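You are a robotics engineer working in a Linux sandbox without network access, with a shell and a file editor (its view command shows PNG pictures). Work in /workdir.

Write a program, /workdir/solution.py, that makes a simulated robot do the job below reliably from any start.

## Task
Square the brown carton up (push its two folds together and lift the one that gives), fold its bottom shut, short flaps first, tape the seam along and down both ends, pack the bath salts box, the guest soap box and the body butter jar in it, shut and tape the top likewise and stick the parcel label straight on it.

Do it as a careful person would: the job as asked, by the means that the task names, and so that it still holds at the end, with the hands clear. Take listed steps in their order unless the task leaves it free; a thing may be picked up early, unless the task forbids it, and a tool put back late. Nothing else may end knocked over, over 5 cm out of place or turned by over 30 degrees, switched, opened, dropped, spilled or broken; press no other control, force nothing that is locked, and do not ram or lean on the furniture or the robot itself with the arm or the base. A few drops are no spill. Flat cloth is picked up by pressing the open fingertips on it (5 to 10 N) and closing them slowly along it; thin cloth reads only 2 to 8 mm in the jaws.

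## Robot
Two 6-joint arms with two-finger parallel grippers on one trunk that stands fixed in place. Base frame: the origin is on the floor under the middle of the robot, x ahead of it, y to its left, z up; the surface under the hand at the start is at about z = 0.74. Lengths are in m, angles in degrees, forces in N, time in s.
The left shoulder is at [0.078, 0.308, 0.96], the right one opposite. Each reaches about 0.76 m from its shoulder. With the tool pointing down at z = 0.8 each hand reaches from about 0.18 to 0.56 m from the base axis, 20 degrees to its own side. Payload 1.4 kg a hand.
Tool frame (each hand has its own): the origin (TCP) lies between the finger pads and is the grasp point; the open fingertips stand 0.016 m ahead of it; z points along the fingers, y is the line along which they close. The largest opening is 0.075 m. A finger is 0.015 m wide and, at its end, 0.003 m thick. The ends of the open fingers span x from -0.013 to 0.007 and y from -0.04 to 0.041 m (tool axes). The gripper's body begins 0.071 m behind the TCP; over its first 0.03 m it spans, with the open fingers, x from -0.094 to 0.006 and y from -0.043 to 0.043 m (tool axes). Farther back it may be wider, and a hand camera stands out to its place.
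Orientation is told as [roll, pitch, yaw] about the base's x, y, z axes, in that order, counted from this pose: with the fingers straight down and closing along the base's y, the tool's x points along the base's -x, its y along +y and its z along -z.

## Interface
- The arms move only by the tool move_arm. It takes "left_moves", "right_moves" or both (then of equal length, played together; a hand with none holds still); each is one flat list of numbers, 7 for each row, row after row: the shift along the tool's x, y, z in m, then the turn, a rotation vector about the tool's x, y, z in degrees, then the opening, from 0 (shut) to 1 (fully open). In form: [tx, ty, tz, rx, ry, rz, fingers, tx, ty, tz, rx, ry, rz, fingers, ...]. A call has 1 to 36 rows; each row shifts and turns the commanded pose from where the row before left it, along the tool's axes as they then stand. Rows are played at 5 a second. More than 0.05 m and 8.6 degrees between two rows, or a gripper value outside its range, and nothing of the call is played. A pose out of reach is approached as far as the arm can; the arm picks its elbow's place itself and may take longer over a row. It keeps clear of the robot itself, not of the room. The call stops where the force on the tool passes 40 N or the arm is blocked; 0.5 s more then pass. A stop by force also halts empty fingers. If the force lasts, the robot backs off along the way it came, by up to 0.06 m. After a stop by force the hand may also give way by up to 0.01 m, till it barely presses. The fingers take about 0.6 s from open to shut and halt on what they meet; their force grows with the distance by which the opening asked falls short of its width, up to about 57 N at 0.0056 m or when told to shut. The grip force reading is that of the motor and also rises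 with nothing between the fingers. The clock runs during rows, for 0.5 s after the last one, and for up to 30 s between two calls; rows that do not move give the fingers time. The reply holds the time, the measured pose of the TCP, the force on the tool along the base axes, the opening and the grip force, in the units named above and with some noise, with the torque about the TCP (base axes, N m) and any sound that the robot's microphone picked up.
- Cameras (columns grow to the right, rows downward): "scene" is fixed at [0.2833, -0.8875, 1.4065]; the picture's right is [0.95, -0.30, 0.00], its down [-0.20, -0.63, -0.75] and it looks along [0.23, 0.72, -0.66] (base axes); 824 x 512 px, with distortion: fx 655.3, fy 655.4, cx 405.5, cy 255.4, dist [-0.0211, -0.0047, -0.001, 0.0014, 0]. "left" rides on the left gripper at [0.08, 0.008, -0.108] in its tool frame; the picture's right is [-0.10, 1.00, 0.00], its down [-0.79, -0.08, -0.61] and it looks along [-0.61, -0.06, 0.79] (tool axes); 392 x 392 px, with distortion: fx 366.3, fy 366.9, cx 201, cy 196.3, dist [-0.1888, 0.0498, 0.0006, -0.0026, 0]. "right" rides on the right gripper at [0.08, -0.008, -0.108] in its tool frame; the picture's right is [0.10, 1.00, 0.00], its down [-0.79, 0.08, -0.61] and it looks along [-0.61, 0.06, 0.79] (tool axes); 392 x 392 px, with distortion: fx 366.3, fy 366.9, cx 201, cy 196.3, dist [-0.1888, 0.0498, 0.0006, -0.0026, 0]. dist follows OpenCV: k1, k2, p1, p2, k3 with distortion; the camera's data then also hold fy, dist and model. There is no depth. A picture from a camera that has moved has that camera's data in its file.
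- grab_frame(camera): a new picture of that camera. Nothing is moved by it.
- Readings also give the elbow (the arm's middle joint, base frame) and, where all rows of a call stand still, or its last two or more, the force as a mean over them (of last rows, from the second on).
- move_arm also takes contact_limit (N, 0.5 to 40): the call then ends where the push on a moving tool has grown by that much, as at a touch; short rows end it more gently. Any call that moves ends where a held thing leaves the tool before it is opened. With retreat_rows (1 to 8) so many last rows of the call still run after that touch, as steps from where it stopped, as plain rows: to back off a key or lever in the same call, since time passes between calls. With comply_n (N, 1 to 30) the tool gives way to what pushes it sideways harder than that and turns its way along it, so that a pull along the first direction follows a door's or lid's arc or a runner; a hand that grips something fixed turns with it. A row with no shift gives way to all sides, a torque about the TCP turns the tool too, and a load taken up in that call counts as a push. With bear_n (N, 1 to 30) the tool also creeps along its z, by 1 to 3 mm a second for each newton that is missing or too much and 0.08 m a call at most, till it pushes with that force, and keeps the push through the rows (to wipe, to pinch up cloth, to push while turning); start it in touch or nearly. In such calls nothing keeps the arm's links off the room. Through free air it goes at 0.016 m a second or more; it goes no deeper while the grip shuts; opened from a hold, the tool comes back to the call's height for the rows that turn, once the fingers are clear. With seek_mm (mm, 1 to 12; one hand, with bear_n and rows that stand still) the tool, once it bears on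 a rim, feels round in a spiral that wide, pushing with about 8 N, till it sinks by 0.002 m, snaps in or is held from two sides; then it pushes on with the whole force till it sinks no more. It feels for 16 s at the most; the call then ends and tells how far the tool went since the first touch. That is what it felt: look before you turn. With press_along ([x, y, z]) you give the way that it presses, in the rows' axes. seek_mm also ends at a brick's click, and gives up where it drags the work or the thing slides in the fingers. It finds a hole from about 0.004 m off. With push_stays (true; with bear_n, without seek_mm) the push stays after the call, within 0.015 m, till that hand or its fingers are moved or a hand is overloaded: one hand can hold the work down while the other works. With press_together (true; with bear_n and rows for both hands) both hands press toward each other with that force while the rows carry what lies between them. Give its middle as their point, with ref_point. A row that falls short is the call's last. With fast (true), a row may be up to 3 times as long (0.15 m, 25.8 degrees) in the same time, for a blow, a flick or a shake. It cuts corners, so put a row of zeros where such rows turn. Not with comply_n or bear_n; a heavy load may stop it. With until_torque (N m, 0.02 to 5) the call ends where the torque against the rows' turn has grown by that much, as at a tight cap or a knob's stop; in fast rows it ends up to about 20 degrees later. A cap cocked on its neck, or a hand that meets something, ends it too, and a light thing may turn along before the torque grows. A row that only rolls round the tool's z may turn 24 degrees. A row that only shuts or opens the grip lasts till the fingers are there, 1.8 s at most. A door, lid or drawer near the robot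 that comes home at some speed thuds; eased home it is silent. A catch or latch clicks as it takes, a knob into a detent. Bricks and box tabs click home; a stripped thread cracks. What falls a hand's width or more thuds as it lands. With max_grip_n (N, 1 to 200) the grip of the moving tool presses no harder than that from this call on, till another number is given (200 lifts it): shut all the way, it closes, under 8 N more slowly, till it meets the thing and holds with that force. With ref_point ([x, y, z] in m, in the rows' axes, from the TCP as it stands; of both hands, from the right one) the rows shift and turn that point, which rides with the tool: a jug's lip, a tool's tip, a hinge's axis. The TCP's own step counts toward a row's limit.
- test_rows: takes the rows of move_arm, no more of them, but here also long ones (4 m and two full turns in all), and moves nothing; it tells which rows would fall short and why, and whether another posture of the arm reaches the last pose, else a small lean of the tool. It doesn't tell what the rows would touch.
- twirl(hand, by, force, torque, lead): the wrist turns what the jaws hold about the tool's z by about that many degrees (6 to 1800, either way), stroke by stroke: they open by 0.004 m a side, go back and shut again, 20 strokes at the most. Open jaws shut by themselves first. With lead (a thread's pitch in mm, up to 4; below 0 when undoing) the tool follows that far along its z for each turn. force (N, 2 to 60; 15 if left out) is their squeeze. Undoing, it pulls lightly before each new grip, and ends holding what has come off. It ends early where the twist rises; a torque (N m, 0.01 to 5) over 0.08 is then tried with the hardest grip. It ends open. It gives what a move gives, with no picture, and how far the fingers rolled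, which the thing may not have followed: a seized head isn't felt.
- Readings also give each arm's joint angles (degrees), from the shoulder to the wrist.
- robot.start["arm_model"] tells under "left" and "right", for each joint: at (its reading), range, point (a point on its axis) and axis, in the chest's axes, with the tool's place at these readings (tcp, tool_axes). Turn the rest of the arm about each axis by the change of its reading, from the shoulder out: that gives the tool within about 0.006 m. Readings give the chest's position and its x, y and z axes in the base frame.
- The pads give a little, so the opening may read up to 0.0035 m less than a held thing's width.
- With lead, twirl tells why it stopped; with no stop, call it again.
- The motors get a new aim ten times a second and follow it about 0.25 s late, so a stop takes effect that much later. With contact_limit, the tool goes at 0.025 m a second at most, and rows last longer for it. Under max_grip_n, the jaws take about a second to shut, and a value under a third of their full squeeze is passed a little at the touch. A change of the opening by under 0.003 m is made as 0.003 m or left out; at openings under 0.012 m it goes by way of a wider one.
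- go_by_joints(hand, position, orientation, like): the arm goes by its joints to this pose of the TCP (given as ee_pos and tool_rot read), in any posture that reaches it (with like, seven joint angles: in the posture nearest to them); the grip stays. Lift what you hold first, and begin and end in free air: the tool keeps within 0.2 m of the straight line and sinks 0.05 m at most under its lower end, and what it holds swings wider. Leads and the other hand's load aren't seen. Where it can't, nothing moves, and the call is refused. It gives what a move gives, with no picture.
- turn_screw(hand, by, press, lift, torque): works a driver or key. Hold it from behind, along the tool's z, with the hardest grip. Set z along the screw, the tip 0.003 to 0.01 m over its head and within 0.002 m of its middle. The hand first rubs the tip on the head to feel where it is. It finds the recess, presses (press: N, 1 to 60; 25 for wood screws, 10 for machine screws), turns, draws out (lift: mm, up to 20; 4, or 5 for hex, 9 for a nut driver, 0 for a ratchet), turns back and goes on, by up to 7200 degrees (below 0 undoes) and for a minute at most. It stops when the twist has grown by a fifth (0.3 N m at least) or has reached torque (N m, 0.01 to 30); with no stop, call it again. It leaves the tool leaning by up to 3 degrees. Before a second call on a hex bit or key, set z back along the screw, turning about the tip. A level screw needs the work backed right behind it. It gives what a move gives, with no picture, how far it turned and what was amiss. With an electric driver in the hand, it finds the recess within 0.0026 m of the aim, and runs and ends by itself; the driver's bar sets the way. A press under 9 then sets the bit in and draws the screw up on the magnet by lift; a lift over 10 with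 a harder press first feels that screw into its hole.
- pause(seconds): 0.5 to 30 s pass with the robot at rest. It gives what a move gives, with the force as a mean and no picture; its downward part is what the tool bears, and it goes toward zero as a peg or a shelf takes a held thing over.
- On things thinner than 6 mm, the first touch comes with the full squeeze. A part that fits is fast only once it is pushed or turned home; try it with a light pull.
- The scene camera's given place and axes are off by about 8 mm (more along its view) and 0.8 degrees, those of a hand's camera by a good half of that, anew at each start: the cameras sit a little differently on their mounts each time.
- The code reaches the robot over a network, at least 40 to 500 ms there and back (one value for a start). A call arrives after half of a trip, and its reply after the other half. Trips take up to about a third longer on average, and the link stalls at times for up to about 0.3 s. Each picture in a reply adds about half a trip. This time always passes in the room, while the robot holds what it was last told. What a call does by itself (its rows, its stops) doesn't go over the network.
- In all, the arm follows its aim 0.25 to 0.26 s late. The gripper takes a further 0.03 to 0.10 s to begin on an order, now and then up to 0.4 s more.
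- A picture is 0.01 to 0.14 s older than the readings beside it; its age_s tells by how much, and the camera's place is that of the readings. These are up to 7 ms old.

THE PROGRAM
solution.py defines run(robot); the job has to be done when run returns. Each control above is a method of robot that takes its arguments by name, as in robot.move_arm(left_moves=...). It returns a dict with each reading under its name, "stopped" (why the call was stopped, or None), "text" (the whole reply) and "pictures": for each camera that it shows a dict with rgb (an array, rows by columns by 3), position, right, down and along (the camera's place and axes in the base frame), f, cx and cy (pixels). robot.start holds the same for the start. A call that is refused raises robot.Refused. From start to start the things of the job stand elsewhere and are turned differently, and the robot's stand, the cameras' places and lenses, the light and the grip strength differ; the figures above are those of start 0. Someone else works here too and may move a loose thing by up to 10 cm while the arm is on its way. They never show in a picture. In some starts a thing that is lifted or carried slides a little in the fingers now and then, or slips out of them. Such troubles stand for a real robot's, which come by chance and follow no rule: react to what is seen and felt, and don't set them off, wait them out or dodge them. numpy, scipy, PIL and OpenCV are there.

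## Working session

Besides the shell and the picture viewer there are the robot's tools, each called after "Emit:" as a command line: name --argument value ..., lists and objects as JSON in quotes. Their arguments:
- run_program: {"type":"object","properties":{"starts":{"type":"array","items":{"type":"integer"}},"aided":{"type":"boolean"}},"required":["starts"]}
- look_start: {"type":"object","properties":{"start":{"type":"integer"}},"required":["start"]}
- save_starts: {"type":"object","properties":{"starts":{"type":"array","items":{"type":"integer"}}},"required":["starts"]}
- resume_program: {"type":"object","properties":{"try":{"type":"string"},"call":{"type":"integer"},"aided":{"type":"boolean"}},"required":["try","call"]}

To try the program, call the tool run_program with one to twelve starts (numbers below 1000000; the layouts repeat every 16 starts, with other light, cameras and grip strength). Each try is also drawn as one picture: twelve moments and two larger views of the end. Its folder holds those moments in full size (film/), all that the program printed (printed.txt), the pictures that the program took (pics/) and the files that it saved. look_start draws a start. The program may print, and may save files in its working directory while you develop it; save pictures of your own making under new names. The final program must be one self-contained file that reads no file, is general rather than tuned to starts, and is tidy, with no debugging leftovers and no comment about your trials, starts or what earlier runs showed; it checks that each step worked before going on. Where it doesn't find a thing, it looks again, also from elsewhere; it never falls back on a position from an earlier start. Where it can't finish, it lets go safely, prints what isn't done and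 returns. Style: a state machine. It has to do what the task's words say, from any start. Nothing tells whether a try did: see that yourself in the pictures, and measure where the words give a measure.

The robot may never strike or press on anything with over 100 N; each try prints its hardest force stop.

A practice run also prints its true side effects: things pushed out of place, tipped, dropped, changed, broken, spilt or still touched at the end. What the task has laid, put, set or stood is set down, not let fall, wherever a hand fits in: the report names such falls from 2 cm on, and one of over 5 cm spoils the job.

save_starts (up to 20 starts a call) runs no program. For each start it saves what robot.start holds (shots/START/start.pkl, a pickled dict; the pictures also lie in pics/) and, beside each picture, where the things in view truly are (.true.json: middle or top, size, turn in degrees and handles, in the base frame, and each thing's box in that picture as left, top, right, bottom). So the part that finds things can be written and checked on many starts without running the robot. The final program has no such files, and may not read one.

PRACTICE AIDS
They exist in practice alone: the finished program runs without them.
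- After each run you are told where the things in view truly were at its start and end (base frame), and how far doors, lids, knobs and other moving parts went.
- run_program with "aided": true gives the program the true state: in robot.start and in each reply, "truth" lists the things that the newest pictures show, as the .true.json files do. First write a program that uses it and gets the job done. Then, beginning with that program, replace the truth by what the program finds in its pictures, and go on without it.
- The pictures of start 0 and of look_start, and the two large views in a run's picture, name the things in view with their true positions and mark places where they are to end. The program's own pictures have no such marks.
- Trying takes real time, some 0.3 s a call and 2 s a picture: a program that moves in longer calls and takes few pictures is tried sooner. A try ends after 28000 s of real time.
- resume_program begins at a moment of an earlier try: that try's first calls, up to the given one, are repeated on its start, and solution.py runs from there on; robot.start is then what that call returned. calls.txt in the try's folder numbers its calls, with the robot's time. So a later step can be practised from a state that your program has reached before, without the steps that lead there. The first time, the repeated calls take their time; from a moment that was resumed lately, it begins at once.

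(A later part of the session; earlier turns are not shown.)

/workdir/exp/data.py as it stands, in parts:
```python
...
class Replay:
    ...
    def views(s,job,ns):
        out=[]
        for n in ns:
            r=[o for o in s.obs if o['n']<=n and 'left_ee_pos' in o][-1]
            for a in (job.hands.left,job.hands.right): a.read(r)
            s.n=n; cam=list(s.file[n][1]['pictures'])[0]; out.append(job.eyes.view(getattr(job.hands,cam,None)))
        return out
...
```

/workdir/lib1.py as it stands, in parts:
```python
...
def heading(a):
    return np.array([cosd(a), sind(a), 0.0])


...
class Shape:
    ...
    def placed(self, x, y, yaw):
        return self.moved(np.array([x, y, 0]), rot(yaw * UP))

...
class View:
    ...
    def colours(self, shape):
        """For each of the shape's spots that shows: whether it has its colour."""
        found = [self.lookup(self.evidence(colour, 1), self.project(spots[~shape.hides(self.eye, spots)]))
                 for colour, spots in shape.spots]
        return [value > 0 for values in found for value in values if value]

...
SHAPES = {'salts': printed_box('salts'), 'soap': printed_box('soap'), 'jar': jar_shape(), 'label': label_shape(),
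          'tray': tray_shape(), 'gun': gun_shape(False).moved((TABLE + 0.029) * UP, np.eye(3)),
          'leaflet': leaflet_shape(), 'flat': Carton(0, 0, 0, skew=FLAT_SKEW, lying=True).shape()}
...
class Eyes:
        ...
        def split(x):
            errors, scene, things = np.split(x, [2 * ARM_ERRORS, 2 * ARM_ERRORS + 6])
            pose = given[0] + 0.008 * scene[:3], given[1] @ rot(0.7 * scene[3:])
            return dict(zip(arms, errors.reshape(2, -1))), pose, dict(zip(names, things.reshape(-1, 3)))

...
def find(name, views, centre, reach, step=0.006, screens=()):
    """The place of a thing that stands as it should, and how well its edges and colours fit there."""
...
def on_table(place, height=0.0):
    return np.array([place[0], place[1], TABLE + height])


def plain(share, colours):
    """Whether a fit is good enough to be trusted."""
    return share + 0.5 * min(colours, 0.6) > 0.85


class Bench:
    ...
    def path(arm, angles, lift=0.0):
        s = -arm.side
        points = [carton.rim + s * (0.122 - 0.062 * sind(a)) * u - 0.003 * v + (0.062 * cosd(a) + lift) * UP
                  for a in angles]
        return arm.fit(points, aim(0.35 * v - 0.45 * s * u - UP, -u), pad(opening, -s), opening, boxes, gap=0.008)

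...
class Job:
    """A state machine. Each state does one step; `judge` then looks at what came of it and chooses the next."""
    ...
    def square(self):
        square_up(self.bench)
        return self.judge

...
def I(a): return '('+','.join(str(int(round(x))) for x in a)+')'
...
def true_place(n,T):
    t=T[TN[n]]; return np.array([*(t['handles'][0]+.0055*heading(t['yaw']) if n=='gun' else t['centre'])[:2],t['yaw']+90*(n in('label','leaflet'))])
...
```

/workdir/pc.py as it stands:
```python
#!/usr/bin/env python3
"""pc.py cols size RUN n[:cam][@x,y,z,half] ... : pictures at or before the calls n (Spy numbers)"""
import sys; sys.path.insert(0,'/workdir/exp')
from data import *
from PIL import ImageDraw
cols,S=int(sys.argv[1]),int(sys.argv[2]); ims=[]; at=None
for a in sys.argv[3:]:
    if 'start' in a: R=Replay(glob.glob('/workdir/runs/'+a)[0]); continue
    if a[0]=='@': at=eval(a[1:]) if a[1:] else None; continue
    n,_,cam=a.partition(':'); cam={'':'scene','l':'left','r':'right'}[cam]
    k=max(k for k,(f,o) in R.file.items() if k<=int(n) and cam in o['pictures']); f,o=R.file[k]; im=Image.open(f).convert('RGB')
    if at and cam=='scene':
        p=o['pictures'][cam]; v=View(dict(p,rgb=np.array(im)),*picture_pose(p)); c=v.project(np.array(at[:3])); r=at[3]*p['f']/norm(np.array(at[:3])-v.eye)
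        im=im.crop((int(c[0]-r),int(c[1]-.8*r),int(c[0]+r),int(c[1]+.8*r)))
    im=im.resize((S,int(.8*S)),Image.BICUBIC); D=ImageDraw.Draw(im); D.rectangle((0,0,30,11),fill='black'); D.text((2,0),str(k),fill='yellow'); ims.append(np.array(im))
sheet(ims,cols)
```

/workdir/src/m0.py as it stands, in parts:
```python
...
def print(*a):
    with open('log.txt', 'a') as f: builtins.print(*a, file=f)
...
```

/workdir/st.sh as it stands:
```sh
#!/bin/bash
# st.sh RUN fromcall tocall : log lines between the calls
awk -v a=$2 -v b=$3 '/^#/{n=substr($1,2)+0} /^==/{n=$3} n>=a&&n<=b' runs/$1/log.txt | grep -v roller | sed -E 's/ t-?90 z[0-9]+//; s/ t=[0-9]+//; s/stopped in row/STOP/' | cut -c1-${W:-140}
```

View /workdir/v/a.png

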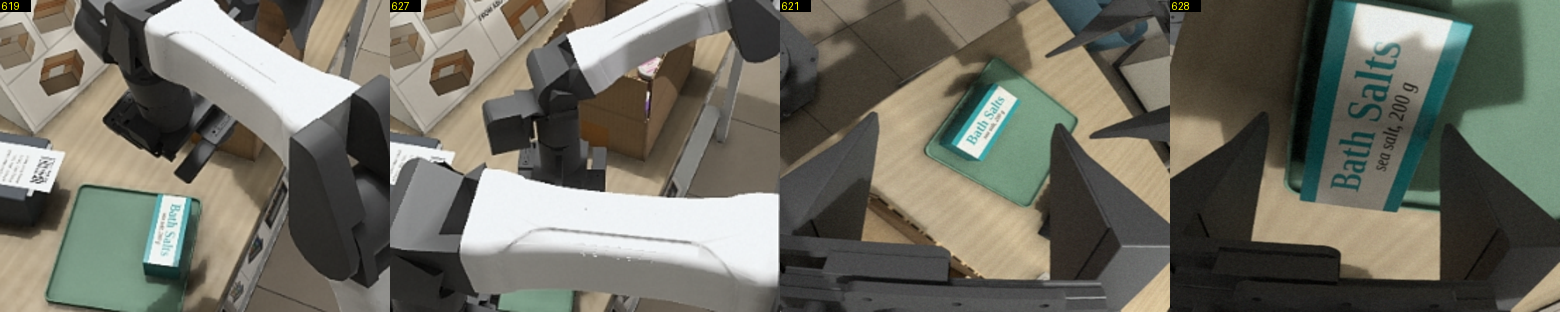

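```bash
cd /workdir; cat runs/12[245]*/log.txt runs/118*/log.txt | awk '/^CONFIRM (salts|soap|jar)/{n=$2} /^width/{w[n]=w[n]" "int($2*10000+.5)/10} END{for(k in w) print k, w[k]}' | while read k r; do echo $k $(echo $r | tr ' ' '\n' | sort -n | sed -n '1,3p;$p' ) / $(echo $r | tr ' ' '\n' | sort -n | tail -4); done; W=125 ./st.sh 125_start46 125 190
```

```text
jar 48 48 48.1 48.7 / 48.6 48.6 48.7 48.7
salts 51.8 51.8 51.8 55.9 / 54.2 54.5 55.6 55.9
soap 49.7 49.7 49.8 52.6 / 50.2 50.4 50.7 52.6
== stand 128
grasp right 29
#129 L(371,377,1009)e(7,-4,1)f(5,0,3)w75 lie(513,-264,-90,86)(0,0,0,0) t0 z828 
#130 R(361,-226,929)e(1,-2,1)f(1,1,2)w40 lie(513,-264,-90,86)(0,0,0,0) t0 z828 
#132 R(361,-224,928)e(1,1,0)f(-1,-5,2)w40 lie(513,-264,-90,86)(0,0,0,0) t0 z828 
CONFIRM lie(509,-258,-91,86)(4,-1,-1,0) 233 221 0.82 miss(-4,7,-2,0)
#136 R(408,-249,906)e(-2,1,-3)f(-2,-1,3)w40 lie(513,-264,-90,86)(0,0,0,0) t0 z828 
#137 R(411,-248,912)e(0,1,2)f(-3,-2,6)w12 lie(516,-263,-92,84)(0,0,-2,0) t-0 z828 
#138 R(428,-253,939)e(0,3,-4)f(0,1,3)w3 lie(514,-262,-92,83)(0,0,-4,0) t6 z840 
#139 R(438,-264,969)e(2,3,-1)f(0,0,-4)w3 up(523,-285,-92,56)(-4,0,0,0) t11 z862 
#140 R(441,-278,992)e(1,3,-1)f(-1,1,-4)w3 up(511,-299,-92,69)(-3,0,0,0) t19 z874 
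#141 R(438,-296,1013)e(-1,2,-5)f(-1,0,-6)w3 up(491,-317,-92,76)(-3,0,0,0) t27 z887 
#142 R(435,-317,1034)e(0,2,-4)f(0,0,-4)w3 legs(466,-337,-93,79)(0,0,0,0) t36 z900 
#143 R(425,-338,1045)e(-2,3,-4)f(-3,-1,-5)w3 legs(439,-358,-92,80)(0,0,0,0) t44 z908 
#144 R(414,-364,1050)e(-1,3,-1)f(-4,-1,-4)w3 legs(407,-384,-93,82)(0,0,0,0) t54 z914 
#145 R(400,-390,1038)e(0,3,-1)f(-5,-1,-4)w3 legs(375,-411,-92,82)(0,0,0,0) t61 z906 
#146 R(539,-391,986)e(-4,2,13)f(-5,0,16)w26 legs(457,-415,-90,82)(0,0,2,0) t91 z876 
#147 R(539,-388,1048)e(1,3,-3)f(9,0,2)w44 legs(441,-415,-90,81)(0,0,1,0) 
== judge 147
#148 R(345,-425,1154)e(0,2,-4)f(2,1,3)w74 legs(441,-415,-90,81)(0,0,1,0) 
#149 L(276,-196,1187)e(0,4,-4)f(-5,6,-5)w75 legs(441,-415,-90,81)(0,0,1,0) 
CARTON legs(434,-410,-91,83)(0,2,0,1) 406 0.62 miss(-8,5,-1,1)(0,2,-1,1)
== short_flaps 153
#154 R(363,-390,1014)e(-1,-8,5)f(-4,0,10)w75 legs(441,-415,-90,81)(0,0,1,0) 
#155 L(430,-285,1006)e(2,-1,6)f(-7,10,-3)w45 legs(441,-415,-90,81)(0,0,1,0) 
#156 R(426,-531,993)e(1,-1,1)f(0,1,1)w45 legs(445,-409,-89,77)(1,0,1,0) 
#158 L(426,-280,988)e(-1,3,-12)f(8,-12,2)w45 R(426,-529,992)e(1,0,-1)f(-3,2,-1)w45 legs(445,-409,-89,77)(1,0,1,0) 
CONFIRM legs(440,-402,-90,78)(0,2,-3,-1) 118 -77 0.72 miss(-5,7,-1,1)(-1,2,-4,-1)
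#163 L(431,-322,987)e(6,9,-9)f(5,-2,5)w45 R(432,-491,987)e(6,-11,-1)f(5,-9,6)w45 legs(451,-423,-89,81)(-1,21,-1,20) 
lag 14 12
#164 L(454,-338,986)e(22,13,8)f(4,-1,4)w45 R(433,-472,969)e(6,-14,3)f(-2,-6,9)w45 legs(446,-428,-88,81)(-4,52,-9,35) 
lag 27 15
PRINT short_flaps: the short flaps jam
== recover 165
#166 L(460,-335,988)e(5,3,2)f(-2,9,0)w60 legs(446,-428,-88,81)(-3,53,-9,32) 
#167 L(429,-315,1079)e(1,-2,9)f(-4,10,-3)w60 legs(447,-417,-88,86)(-2,54,-2,15) 
#168 R(431,-461,971)e(0,2,2)f(-5,3,0)w60 legs(447,-417,-88,86)(-2,53,-2,15) 
#169 R(421,-479,1075)e(3,-4,-3)f(1,1,-1)w60 legs(447,-410,-88,84)(-1,28,-2,15) 
== judge 169
#170 R(364,-428,1161)e(3,2,-2)f(4,0,4)w75 legs(447,-410,-88,84)(-1,28,-2,15) 
CARTON legs(441,-403,-89,84)(-1,28,-1,15) 413 0.73 miss(-6,7,-2,0)(1,0,0,-1)
== short_flaps 174
#175 R(368,-385,1008)e(4,-4,-1)f(5,-3,1)w75 legs(443,-411,-89,84)(-2,28,-1,15) 
#176 L(431,-293,1009)e(0,-2,5)f(-6,10,-3)w45 legs(442,-411,-90,85)(-2,28,-1,15) 
#177 R(435,-494,996)e(-1,1,1)f(0,0,3)w45 legs(442,-411,-90,85)(-2,28,-1,15) 
#179 L(431,-292,1006)e(0,-1,2)f(2,-2,2)w45 R(439,-497,995)e(2,-1,0)f(-6,6,-4)w45 legs(442,-411,-90,85)(-2,28,-1,15) 
CONFIRM legs(436,-403,-91,84)(-3,31,-4,15) 211 -12 0.77 miss(-5,8,-1,0)(-1,3,-2,-1)
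#184 L(432,-318,989)e(1,7,-7)f(-6,13,-2)w45 R(441,-479,985)e(5,-6,-3)f(0,-3,-1)w45 legs(441,-419,-89,84)(-2,33,-1,21) 
lag 10 8
#185 L(436,-342,976)e(5,6,2)f(-2,8,4)w45 R(443,-462,965)e(7,-11,-1)f(-6,0,-1)w45 legs(444,-422,-89,87)(-2,61,-2,49) 
lag 8 13
#186 L(444,-339,975)e(7,9,26)f(0,0,9)w44 R(444,-451,933)e(8,-9,-2)f(6,-6,4)w45 legs(448,-436,-87,92)(-4,94,-1,55) 
lag 28 12
PRINT short_flaps: the short flaps jam
== recover 187
#188 L(445,-338,988)e(2,1,12)f(1,-4,4)w59 legs(450,-439,-87,92)(-4,93,-1,44) 
#189 L(408,-331,1055)e(1,0,-2)f(-1,0,-5)w59 legs(438,-439,-81,88)(-1,93,-1,30) 
#190 R(444,-445,935)e(1,3,1)f(-5,4,0)w60 legs(439,-442,-81,88)(-1,94,-1,30) 
```

```bash
cd /workdir; W=230 ./st.sh 125_start46 480 530
```

```text
== spin 482
#483 L(369,381,1007)e(5,-1,-2)f(5,2,2)w75 legs(468,-408,-88,91)(90,90,90,90) 
#484 R(577,-485,965)e(-5,4,1)f(-11,4,-4)w0 legs(468,-408,-88,91)(90,90,90,90) 
#485 L(341,-307,958)e(-2,5,-3)f(-4,10,-2)w0 legs(468,-408,-88,91)(90,90,90,90) 
#487 L(344,-314,965)e(1,-2,3)f(-2,5,-1)w0 R(584,-489,966)e(2,0,1)f(-11,4,-4)w0 legs(468,-408,-88,91)(90,90,90,90) 
CONFIRM legs(461,-401,-89,90)(90,90,90,90) 69 50 0.56 miss(-7,7,-1,-1)(0,0,0,0)
#492 L(350,-312,903)e(-1,0,1)f(-3,10,0)w0 R(578,-491,904)e(2,-2,0)f(2,-1,3)w0 legs(468,-408,-88,91)(90,90,90,90) 
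#494 L(350,-314,903)e(-1,-2,1)f(-4,14,-1)w0 R(575,-489,902)e(0,0,-2)f(7,-3,2)w0 legs(468,-408,-88,91)(90,90,90,90) 
#495 L(499,-276,1159)e(-63,90,247)f(6,-9,-2)w0 R(339,-500,901)e(-1,-1,-1)f(2,-2,-2)w0 legs(459,-419,-2,90)(90,90,90,90) 
#496 L(443,-194,1340)e(-123,143,363)f(-2,2,1)w0 R(337,-524,923)e(5,5,-49)f(-3,3,-2)w0 legs(459,-419,-2,90)(90,90,90,90) left hand out of reach, approached as far as the arm can: row 4 (row 4: the arm can't take that pose from this
#499 L(421,-165,1373)e(-144,170,396)f(0,0,-2)w0 R(335,-527,943)e(4,2,-29)f(-4,4,-1)w0 legs(459,-419,-2,90)(90,90,90,90) left hand out of reach, approached as far as the arm can: row 2 (row 2: the arm can't take that pose from this
PRINT spin: a pose was out of reach
== recover 502
#503 L(419,-159,1377)e(-2,4,2)f(-5,5,-6)w0 legs(459,-419,-2,90)(90,90,90,90) 
#504 L(423,-154,1404)e(8,0,-4)f(-4,5,-7)w0 legs(459,-419,-2,90)(90,90,90,90) 
#505 R(334,-525,944)e(0,0,0)f(0,0,-1)w0 legs(459,-419,-2,90)(90,90,90,90) 
#506 R(334,-527,1079)e(0,-2,-2)f(1,0,-3)w0 legs(459,-419,-2,90)(90,90,90,90) 
== judge 506
#507 R(375,-305,1139)e(-3,-2,-4)f(2,-1,3)w75 legs(459,-419,-2,90)(90,90,90,90) 
DOUBT legs(397,-358,-82,89)(-8,92,92,44) -36 0.31
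CARTON legs(452,-412,-2,90)(90,90,90,90) 273 0.74 miss(-6,6,-1,0)(0,0,0,0)
== spin 511
#512 L(564,414,1021)e(195,31,11)f(0,0,0)w0 legs(459,-419,-2,90)(90,90,90,90) STOP 28 (left hand): the arm was blocked; the commanded pose is now the measured one
PRINT spin: STOP 28 (left hand): the arm was blocked; the commanded pose is now the measured one
== recover 513
#514 L(560,413,1015)e(-3,-1,-6)f(-4,-2,-8)w0 legs(459,-419,-2,90)(90,90,90,90) left hand out of reach, approached as far as the arm can: row 1 (row 1: joint 3, 4 at its end (1 is at the shoulder); short by 0.004 m and 0.0 degrees)
#516 L(563,414,1022)e(0,1,1)f(5,1,6)w0 legs(459,-419,-2,90)(90,90,90,90) 
#517 L(541,409,1124)e(-3,0,-3)f(2,1,-1)w0 legs(459,-419,-2,90)(90,90,90,90) 
== judge 517
#519 R(350,-401,1115)e(-2,2,-1)f(-2,-1,-1)w75 legs(459,-419,-2,90)(90,90,90,90) 
#520 R(386,-408,1148)e(-3,1,-3)f(-3,-2,-3)w75 legs(459,-419,-2,90)(90,90,90,90) 
CARTON legs(453,-412,-3,90)(90,90,90,90) 192 0.72 miss(-6,6,-1,-1)(0,0,0,0)
== spin 524
#525 L(553,435,1024)e(185,53,14)f(-1,-1,1)w0 legs(459,-419,-2,90)(90,90,90,90) STOP 6 (left hand): the arm was blocked; the commanded pose is now the measured one
PRINT spin: STOP 6 (left hand): the arm was blocked; the commanded pose is now the measured one
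== recover 526
HALT
```

```bash
cd /workdir; grep -H "^RES" runs/125*/log.txt | cut -c10-220; grep -E "^(#|PRINT)" runs/125_start46/log.txt | head -3 | cut -c1-80;  python3 -W ignore pc.py 3 520 125_start46 4 30:r 60:l
```

```text
start45/log.txt:RES gun(15,10,0) salts(2,10,1) soap(2,7,1) jar(4,8,0) label(2,12,1) tray(2,12,1) leaflet@(760,-382,9) [ 0.0023 -0.0031  1.3388]
start46/log.txt:RES gun(-4,-3,1) salts(-4,-1,0) soap(-3,-35,-3) jar(-5,-3,0) label(-5,0,0) tray(-12,-201,0) leaflet@(723,-292,0) [-0.0052 -0.0177  1.2448]
start47/log.txt:RES gun(-3,-2,0) salts(-4,-1,0) soap(-4,0,0) jar(-4,0,0) label(-5,-1,0) tray(-6,0,0) leaflet@(725,-292,0) [-0.0044  0.0011 -0.202 ]
start48/log.txt:RES gun(-2,-1,0) salts(2,-1,0) soap(2,1,0) jar(1,0,0) label(1,-2,0) tray(-1,0,-1) leaflet@(716,-280,6) [ 0.0011  0.0036 -0.466 ]
start49/log.txt:RES gun(-11,-2,0) salts(-6,-2,-1) soap(-6,0,-1) jar(-6,-1,0) label(-7,-4,-1) tray(-6,-2,-1) leaflet@(754,-343,11) [-0.0067  0.0043 -0.6948]
start50/log.txt:RES gun(-12,-5,1) salts(-11,-4,0) soap(-11,-4,0) jar(-11,-3,0) label(-12,-5,-1) tray(-11,-3,0) leaflet@(708,-188,-14) [-0.0119 -0.0015 -0.3056]
start51/log.txt:RES gun(-10,0,0) salts(-8,-1,0) soap(-8,0,0) jar(-7,0,0) label(-10,-1,0) tray(-7,-1,0) leaflet@(668,-243,0) [-0.0081  0.0006 -0.0895]
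start53/log.txt:RES gun(15,9,2) salts(-4,12,1) soap(-5,10,2) jar(-3,10,0) label(-5,16,2) tray(-4,11,1) leaflet@(731,-222,2) [-0.0014 -0.0028  1.6026]
start55/log.txt:RES gun(6,-3,1) salts(0,-1,0) soap(1,-1,0) jar(0,-1,0) label(0,0,0) tray(-2,1,0) leaflet@(628,-236,0) [ 0.0003 -0.0024  0.1852]
start59/log.txt:RES gun(-2,6,0) salts(-3,5,0) soap(-3,7,0) jar(-3,5,0) label(-4,6,0) tray(-3,7,0) leaflet@(699,-219,-11) [-0.0021  0.0028  0.3309]
#1 L(365,383,1007)e(1,2,-2)f(5,2,2)w75  
#2 R(361,-381,1007)e(-3,0,-2)f(0,1,-4)w75  
#5 R(412,-178,1036)e(-1,-3,-1)f(-6,0,-1)w75  
```

View /workdir/v/a.png

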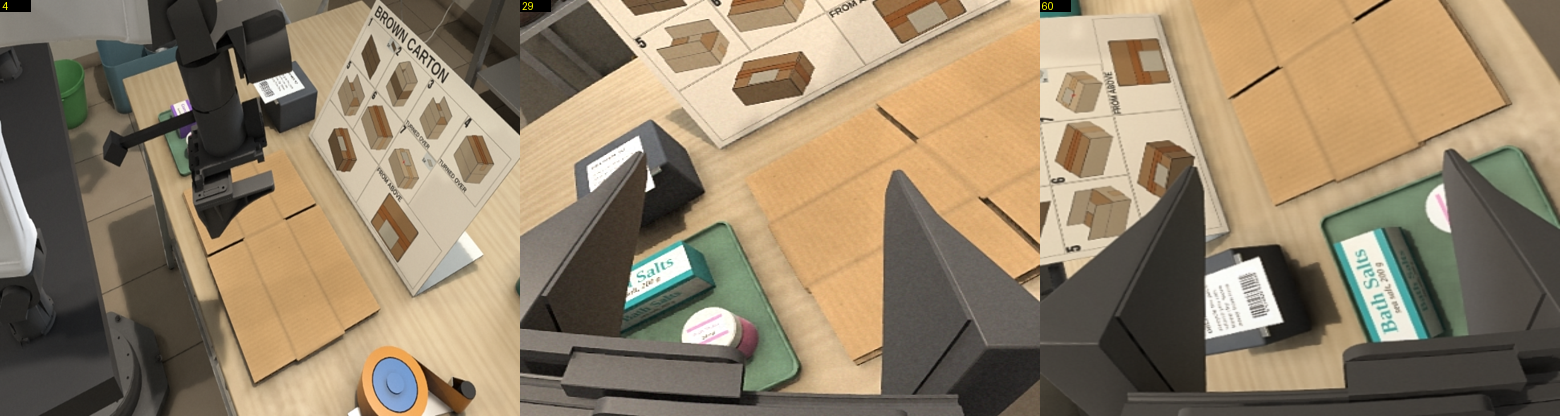

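```bash
cd /workdir; cat > exp/tr.py <<'E'
from data import *
seen=set()
for d in sorted(glob.glob('/workdir/runs/1*_start*'))[::-1]:
    k=d.split('start')[-1]
    if k in seen or not os.path.exists(d+'/mark_0079-square.pkl') and not glob.glob(d+'/mark_00*-square.pkl'): continue
    if int(k)%2!=int(sys.argv[1]): continue
    seen.add(k); R=Replay(d); n=min(R.file); f,o=R.file[n]
    R.start['pictures']['scene']=o['pictures']['scene']; job=Job(R); v=R.views(job,[n])
    T={t['name']:t for ob in R.obs[:80][::-1] for t in ob.get('truth') or []}
    flat,*q0=find('flat',v,np.array([.45,-.15]),.3,.012); across=heading(flat[2]); middle=on_table(flat)+.085*across
    p,*q=find('tray',v,middle-.35*across,.2,.012); sh=SHAPES['tray'].placed(*p)
    print(k,I(1000*(flat-true_place('flat',T))[:2]),np.round(q0,2),'tray',I(1000*(p-true_place('tray',T))[:2]),np.round(q,2),len(v[0].colours(sh)),'OK' if plain(*q) else '',flush=True)
E
cd exp; (python3 -W ignore tr.py 0 > /tmp/o0 2>&1 &); python3 -W ignore tr.py 1 > /tmp/o1 2>&1; sleep 8; cat /tmp/o0 /tmp/o1 | sort -n | paste - - | cut -c1-150
```

```text
0 (-8,11) [0.78 1.  ] tray (-2,13) [0.75 1.  ] 8 OK	1 (11,3) [0.66 1.  ] tray (10,16) [0.96 0.72] 29 OK
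2 (-5,5) [0.87 1.  ] tray (-4,8) [0.89 1.  ] 6 OK	3 (-9,-4) [0.9 1. ] tray (-13,-2) [0.99 0.38] 21 OK
4 (1,-12) [0.95 1.  ] tray (0,-8) [0.95 0.52] 23 OK	5 (-9,-1) [0.98 1.  ] tray (-73,157) [0.75 0.  ] 21 
6 (-5,-4) [0.92 1.  ] tray (-53,197) [0.85 0.  ] 9 	7 (-10,-10) [0.84 1.  ] tray (-10,-18) [0.55 0.67] 6 
8 (-8,4) [0.84 1.  ] tray (-51,-222) [0.47 0.  ] 6 	9 (13,16) [0.84 1.  ] tray (14,17) [0.97 0.75] 20 OK
10 (-2,-1) [0.4 1. ] tray (-1,5) [0.91 0.51] 41 OK	11 (30,11) [0.91 1.  ] tray (42,-63) [0.87 0.  ] 0 OK
12 (-4,24) [0.82 1.  ] tray (-10,30) [0.99 0.59] 27 OK	13 (-8,9) [0.84 1.  ] tray (-12,9) [0.96 0.92] 13 OK
14 (11,22) [0.73 1.  ] tray (96,-7) [0.81 0.09] 11 OK	15 (1,-2) [0.85 1.  ] tray (-2,-12) [0.97 1.  ] 10 OK
16 (-8,-2) [0.91 1.  ] tray (-4,-7) [1. 1.] 5 OK	17 (1,9) [0.81 1.  ] tray (-13,7) [0.93 0.55] 42 OK
18 (15,-2) [0.91 1.  ] tray (19,7) [0.73 1.  ] 3 OK	19 (27,-4) [0.9 1. ] tray (32,-9) [0.95 0.45] 47 OK
20 (-15,8) [0.78 1.  ] tray (-12,-6) [0.45 1.  ] 1 	22 (6,-13) [0.9 1. ] tray (10,-10) [0.97 0.65] 34 OK
23 (1,4) [0.77 1.  ] tray (-1,-9) [0.91 0.53] 49 OK	24 (-6,6) [0.82 1.  ] tray (-19,19) [0.55 1.  ] 6 
25 (8,10) [0.87 1.  ] tray (5,12) [0.97 0.63] 19 OK	26 (-14,4) [0.88 1.  ] tray (-19,1) [0.88 0.33] 9 OK
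27 (-10,-4) [0.72 1.  ] tray (-3,-15) [0.82 0.48] 39 OK	28 (-14,3) [0.91 1.  ] tray (-25,-4) [1.   0.59] 29 OK
29 (0,-9) [0.83 1.  ] tray (-2,-18) [0.87 0.66] 44 OK	30 (-11,-17) [0.88 1.  ] tray (-17,-13) [1.   0.58] 33 OK
31 (11,-8) [0.9 1. ] tray (14,-8) [0.99 0.57] 49 OK	32 (-11,-6) [0.68 1.  ] tray (-11,-17) [1.   0.74] 19 OK
33 (-4,-2) [0.76 1.  ] tray (-5,-12) [0.88 1.  ] 8 OK	34 (9,18) [0.89 1.  ] tray (-47,-60) [0.49 0.5 ] 8 
35 (5,-9) [0.81 1.  ] tray (-1,-28) [0.92 0.47] 45 OK	36 (-8,18) [0.46 1.  ] tray (20,36) [0.88 0.4 ] 15 OK
37 (5,5) [0.93 1.  ] tray (1,5) [0.99 0.59] 27 OK	38 (3,-1) [0.71 1.  ] tray (6,11) [0.86 0.59] 37 OK
39 (-11,-10) [0.88 1.  ] tray (-41,-26) [0.78 0.43] 7 OK	41 (-3,17) [0.79 1.  ] tray (-5,15) [0.99 0.74] 19 OK
42 (13,-4) [0.89 1.  ] tray (-66,-209) [0.55 0.  ] 2 	44 (11,-5) [0.77 1.  ] tray (8,-8) [0.9  0.66] 35 OK
45 (-4,-10) [0.81 1.  ] tray (-11,-18) [1.   0.92] 13 OK	46 (4,17) [0.83 1.  ] tray (60,-180) [0.87 0.  ] 14 OK
47 (-13,10) [0.86 1.  ] tray (-16,10) [0.98 0.63] 27 OK	48 (-10,7) [0.75 1.  ] tray (-9,14) [1.   0.88] 16 OK
49 (7,10) [0.68 1.  ] tray (15,15) [1.   0.61] 31 OK	50 (-5,-3) [0.89 1.  ] tray (5,-27) [0.47 0.  ] 2 
51 (11,-15) [0.75 1.  ] tray (190,-64) [0.69 0.  ] 2 	53 (-13,14) [0.92 1.  ] tray (-18,16) [0.99 0.59] 17 OK
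55 (6,3) [0.87 1.  ] tray (-6,-15) [0.84 0.38] 8 OK	59 (3,-10) [0.95 1.  ] tray (28,-80) [0.59 0.  ] 0 
```

```bash
cd /workdir && ls p && wc -l p/*.py && cat p/k_pack.py
```

```text
0_head.txt
a_geometry.py
b_kinematics.py
c_motion.py
d_vision.py
dev.py
e_things.py
f_eyes.py
g_survey.py
h_square.py
i_flaps.py
j_tape.py
k_pack.py
l_label.py
z_job.py
    74 p/a_geometry.py
   186 p/b_kinematics.py
   260 p/c_motion.py
   258 p/d_vision.py
   124 p/dev.py
   214 p/e_things.py
   227 p/f_eyes.py
   174 p/g_survey.py
   183 p/h_square.py
   233 p/i_flaps.py
   228 p/j_tape.py
   151 p/k_pack.py
   128 p/l_label.py
   235 p/z_job.py
  2675 total
# ---------------------------------------------------------------- packing

SLOTS = {'salts': (0.0, 0.036), 'soap': (-0.044, -0.034), 'jar': (0.044, -0.034)}
SLANTS = np.arange(-35, 36, 5)
ITEM_GRIPS = np.array([aim([sind(slant), 0, -cosd(slant)], x=[1, 0, 0]) for slant in SLANTS])


def grip_height(size):
    return size[2] / 2 + 0.008


def item_balls(size):
    """Balls that fill an item, in its own axes from the grip point; the first is its middle."""
    (length, width, height), radius = size, min(size) / 2
    return np.array([(x * (length / 2 - radius), y * (width / 2 - radius), radius - height / 2 - 0.008, radius)
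                     for x, y in ((0, 0), (1, 1), (1, -1), (-1, 1), (-1, -1))])


def over_item(size, places, lift=0.0):
    """For each of the item's places: the hand's place, and its axes for each grip."""
    points = np.array([on_table(place, TRAY_FLOOR - TABLE + grip_height(size) + lift) for place in places])
    return points[:, None], np.array([rot(place[2] * UP) for place in places])[:, None] @ ITEM_GRIPS


def opening_for(size):
    return min(1.0, (size[1] + 0.025) / 0.075)


def reach_margins(bench, arm, name, places):
    size = bench.size(name)
    hand, boxes = hand_balls(opening_for(size)) + [0, 0, 0, -0.004], bench.boxes(name)
    return np.minimum(*(arm.margin(*over_item(size, places, lift), hand, boxes) for lift in (0, 0.06))).clip(max=0.016)


def ways_to_take(bench, arm, name):
    """For each grip: the arm's best margin, and the yaw for it. The fingers turn a box that is a little askew."""
    turns = np.arange(0, 360, 6)
    askew = np.abs(wrap(turns, 180)) * (name != 'jar' or bench.stances[name] == 2)
    places = bench.places[name] + turns[askew < 15, None] * UP
    margins = reach_margins(bench, arm, name, places) - 0.0003 * askew[askew < 15, None]
    axes = np.array([rot(yaw * UP) @ ITEM_GRIPS[0] for yaw in places[:, 2]])
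    rolls = inverse(arm.side, on_table(places[0]), axes)[:, 5]
    return margins.max(0), places[(margins - 1e-6 * np.abs(rolls)[:, None]).argmax(0), 2]


def surroundings(carton):
    """All that lies outside the open carton's walls and flaps."""
    return [Box(middle + 0.048 * axes[:, 1] + FLAP / 2 * UP, axes, [0.2, 0.05, (depth + FLAP) / 2])
            for middle, axes, _, depth in map(carton.wall, range(4))]


def packing_poses(bench, name):
    """For each grip: the room that the hand has at best in the carton, and that pose."""
    carton, (along, across) = bench.carton, SLOTS[name]
    leans, sides = np.repeat(np.arange(-6, 19, 3), 2), np.tile([0, 180], 9)
    turns = np.array([rot(lean * carton.u) @ rot((carton.yaw + side) * UP) for lean, side in zip(leans, sides)])
    axes, heights = turns[:, None] @ ITEM_GRIPS, 2 * CARD + grip_height(bench.size(name)) + 0.0004 * abs(leans)
    points = carton.place + along * carton.u + across * carton.v + np.outer(heights, UP)
    rooms = bench.hands.right.margin(points[:, None], axes, hand_balls(0.3, tips=False), surroundings(carton))
    rooms = rooms.clip(max=0.014) - 0.0004 * abs(leans - 150 * across)[:, None]
    return rooms.max(0), [(points[best], axes[best, i]) for i, best in enumerate(rooms.argmax(0))]


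def take_item(bench, arm, name, yaw, grip):
    hands, size = bench.hands, bench.size(name)
    points, axes = over_item(size, [(*bench.places[name][:2], yaw)])
    pose = (points[0, 0], axes[0, grip], opening_for(size))
    hands.travel(arm, [raised(pose, 0.06), raised(pose, 0.04)], bench.boxes())
    hands.settle(arm)
    bench.confirm(name, arm)
    hands.go(arm, pose, step=0.012)
    hands.go(arm, (None, None, 0.0), max_grip_n=20)
    log('width', arm.width)
    if abs(arm.width - size[1] + 0.002) > 0.006:
        bench.fallen.add(name)
        raise Trouble('the ' + name + ' is not between the fingers')
    balls = item_balls(size)
    arm.load, arm.weight = np.column_stack([balls[:, :3] @ ITEM_GRIPS[grip], balls[:, 3]]), 1.5
    arm.holds = (name, bench.places.pop(name), arm.goal)
    hands.go(arm, raised(arm.goal, 0.06), step=0.015)


def set_down(bench, arm, name, way):
    """Lower the item along the way, let go, and come back."""
    hands, opening = bench.hands, (bench.size(name)[1] + 0.01) / 0.075
    hands.travel(arm, way[:1], bench.boxes())
    hands.go(arm, way[1:-1], step=0.02)
    hands.settle(arm)
    hands.go(arm, raised(way[-1], -0.004), step=0.008)
    arm.load, arm.weight, arm.holds = arm.load[:0], 0.0, None
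    back = [(p, R, opening) for p, R, _ in way[::-1]]
    hands.go(arm, back[:1] * 2 + back, step=0.02, max_grip_n=200)


def free_spots(bench, name):
    """Places on or beside the tray where the item would stand level and clear of all else."""
    tray, size = bench.places['tray'], bench.size(name)
    spots = np.array([(tray[0] + x, tray[1] + y, yaw) for x in np.arange(-0.07, 0.03, 0.015)
                      for y in np.arange(-0.22, 0.08, 0.015) for yaw in range(0, 360, 15)])
    corners = np.array([on_table(spot, 0.02) + item_balls(size)[:, :3] @ rot(spot[2] * UP).T for spot in spots])
    beside, radius = Box(on_table(tray), tray[2], [0.1, 0.105, 1]).distance(corners), min(size) / 2 + 0.008
    on_tray = beside.max(1) < -radius
    off_tray = (beside.min(1) > radius + 0.01) & (corners[..., 0].min(1) > tray[0] - 0.11 + radius)
    room = np.min([box.distance(corners).min(1) for box in bench.boxes(name, 'tray')], 0)
    return spots[(on_tray | off_tray) & (room > radius + 0.012)]


def hand_over(bench, name, grips, least):
    """The left hand sets the item where the right one can take it by one of the grips, with at least this margin."""
    left, right, size, spots = bench.hands.left, bench.hands.right, bench.size(name), free_spots(bench, name)
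    if not len(spots):
        return False
    takes, yaws = ways_to_take(bench, left, name)
    retakes = [reach_margins(bench, right, name, spots + turn * UP)[:, grips] for turn in (0, 180)]
    retakes = np.max(retakes, (0, 2))[:, None]
    scores = np.minimum(np.minimum(takes, reach_margins(bench, left, name, spots)), retakes) + 0.1 * retakes
    scores -= 8e-5 * abs(SLANTS) + 1e-5 * abs(wrap(spots[:, 2:] - yaws)) + 0.003 * spots[:, 1:2]
    spot, grip = np.unravel_index(scores.argmax(), scores.shape)
    log('relay', name, I(spots[spot] * [1000, 1000, 1]), SLANTS[grip], round(scores.max() * 1000))
    if scores.max() < least:
        return False
    take_item(bench, left, name, yaws[grip], grip)
    points, axes = over_item(size, [spots[spot]])
    set_down(bench, left, name, [(points[0, 0] + height * UP, axes[0, grip], 0.0) for height in (0.06, 0.015, 0)])
    bench.places[name] = spots[spot]
    return True


def pack(bench, name):
    """Set the item in the carton, or first within the right hand's reach; False if neither can be done."""
    right, carton = bench.hands.right, bench.carton
    (rooms, poses), (takes, yaws) = packing_poses(bench, name), ways_to_take(bench, right, name)
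    grips = rooms > rooms.max() - 0.004
    scores = np.where(grips, takes + 0.5 * (rooms - rooms.max()), -1)
    log('rooms', name, I(rooms * 1000), I(rotvec(poses[scores.argmax()][1] @ ITEM_GRIPS[scores.argmax()].T)), 'direct', round(scores.max() * 1000))
    if scores.max() < 0.005 and hand_over(bench, name, grips, max(0, scores.max() + 0.004)):
        return True
    if scores.max() < 0:
        return False
    grip = scores.argmax()
    take_item(bench, right, name, yaws[grip], grip)
    p, R = poses[grip]
    inward = -carton.v * ((p - carton.place) @ carton.v)
    steps = ((0.21, 0.8), (0.17, 0.7), (0.13, 0.6), (0.09, 0.4), (0.055, 0))
    points = [p + height * UP + share * inward for height, share in steps]
    way = right.fit(points, R, np.zeros(3), 0.5, surroundings(carton), gap=0.008)
    set_down(bench, right, name, [(p, R, 0.0) for p, R, _ in way] + [(p + 0.015 * UP, R, 0.0), (p, R, 0.0)])
    bench.places[name] = np.array([*p[:2], carton.yaw])
    return True
```

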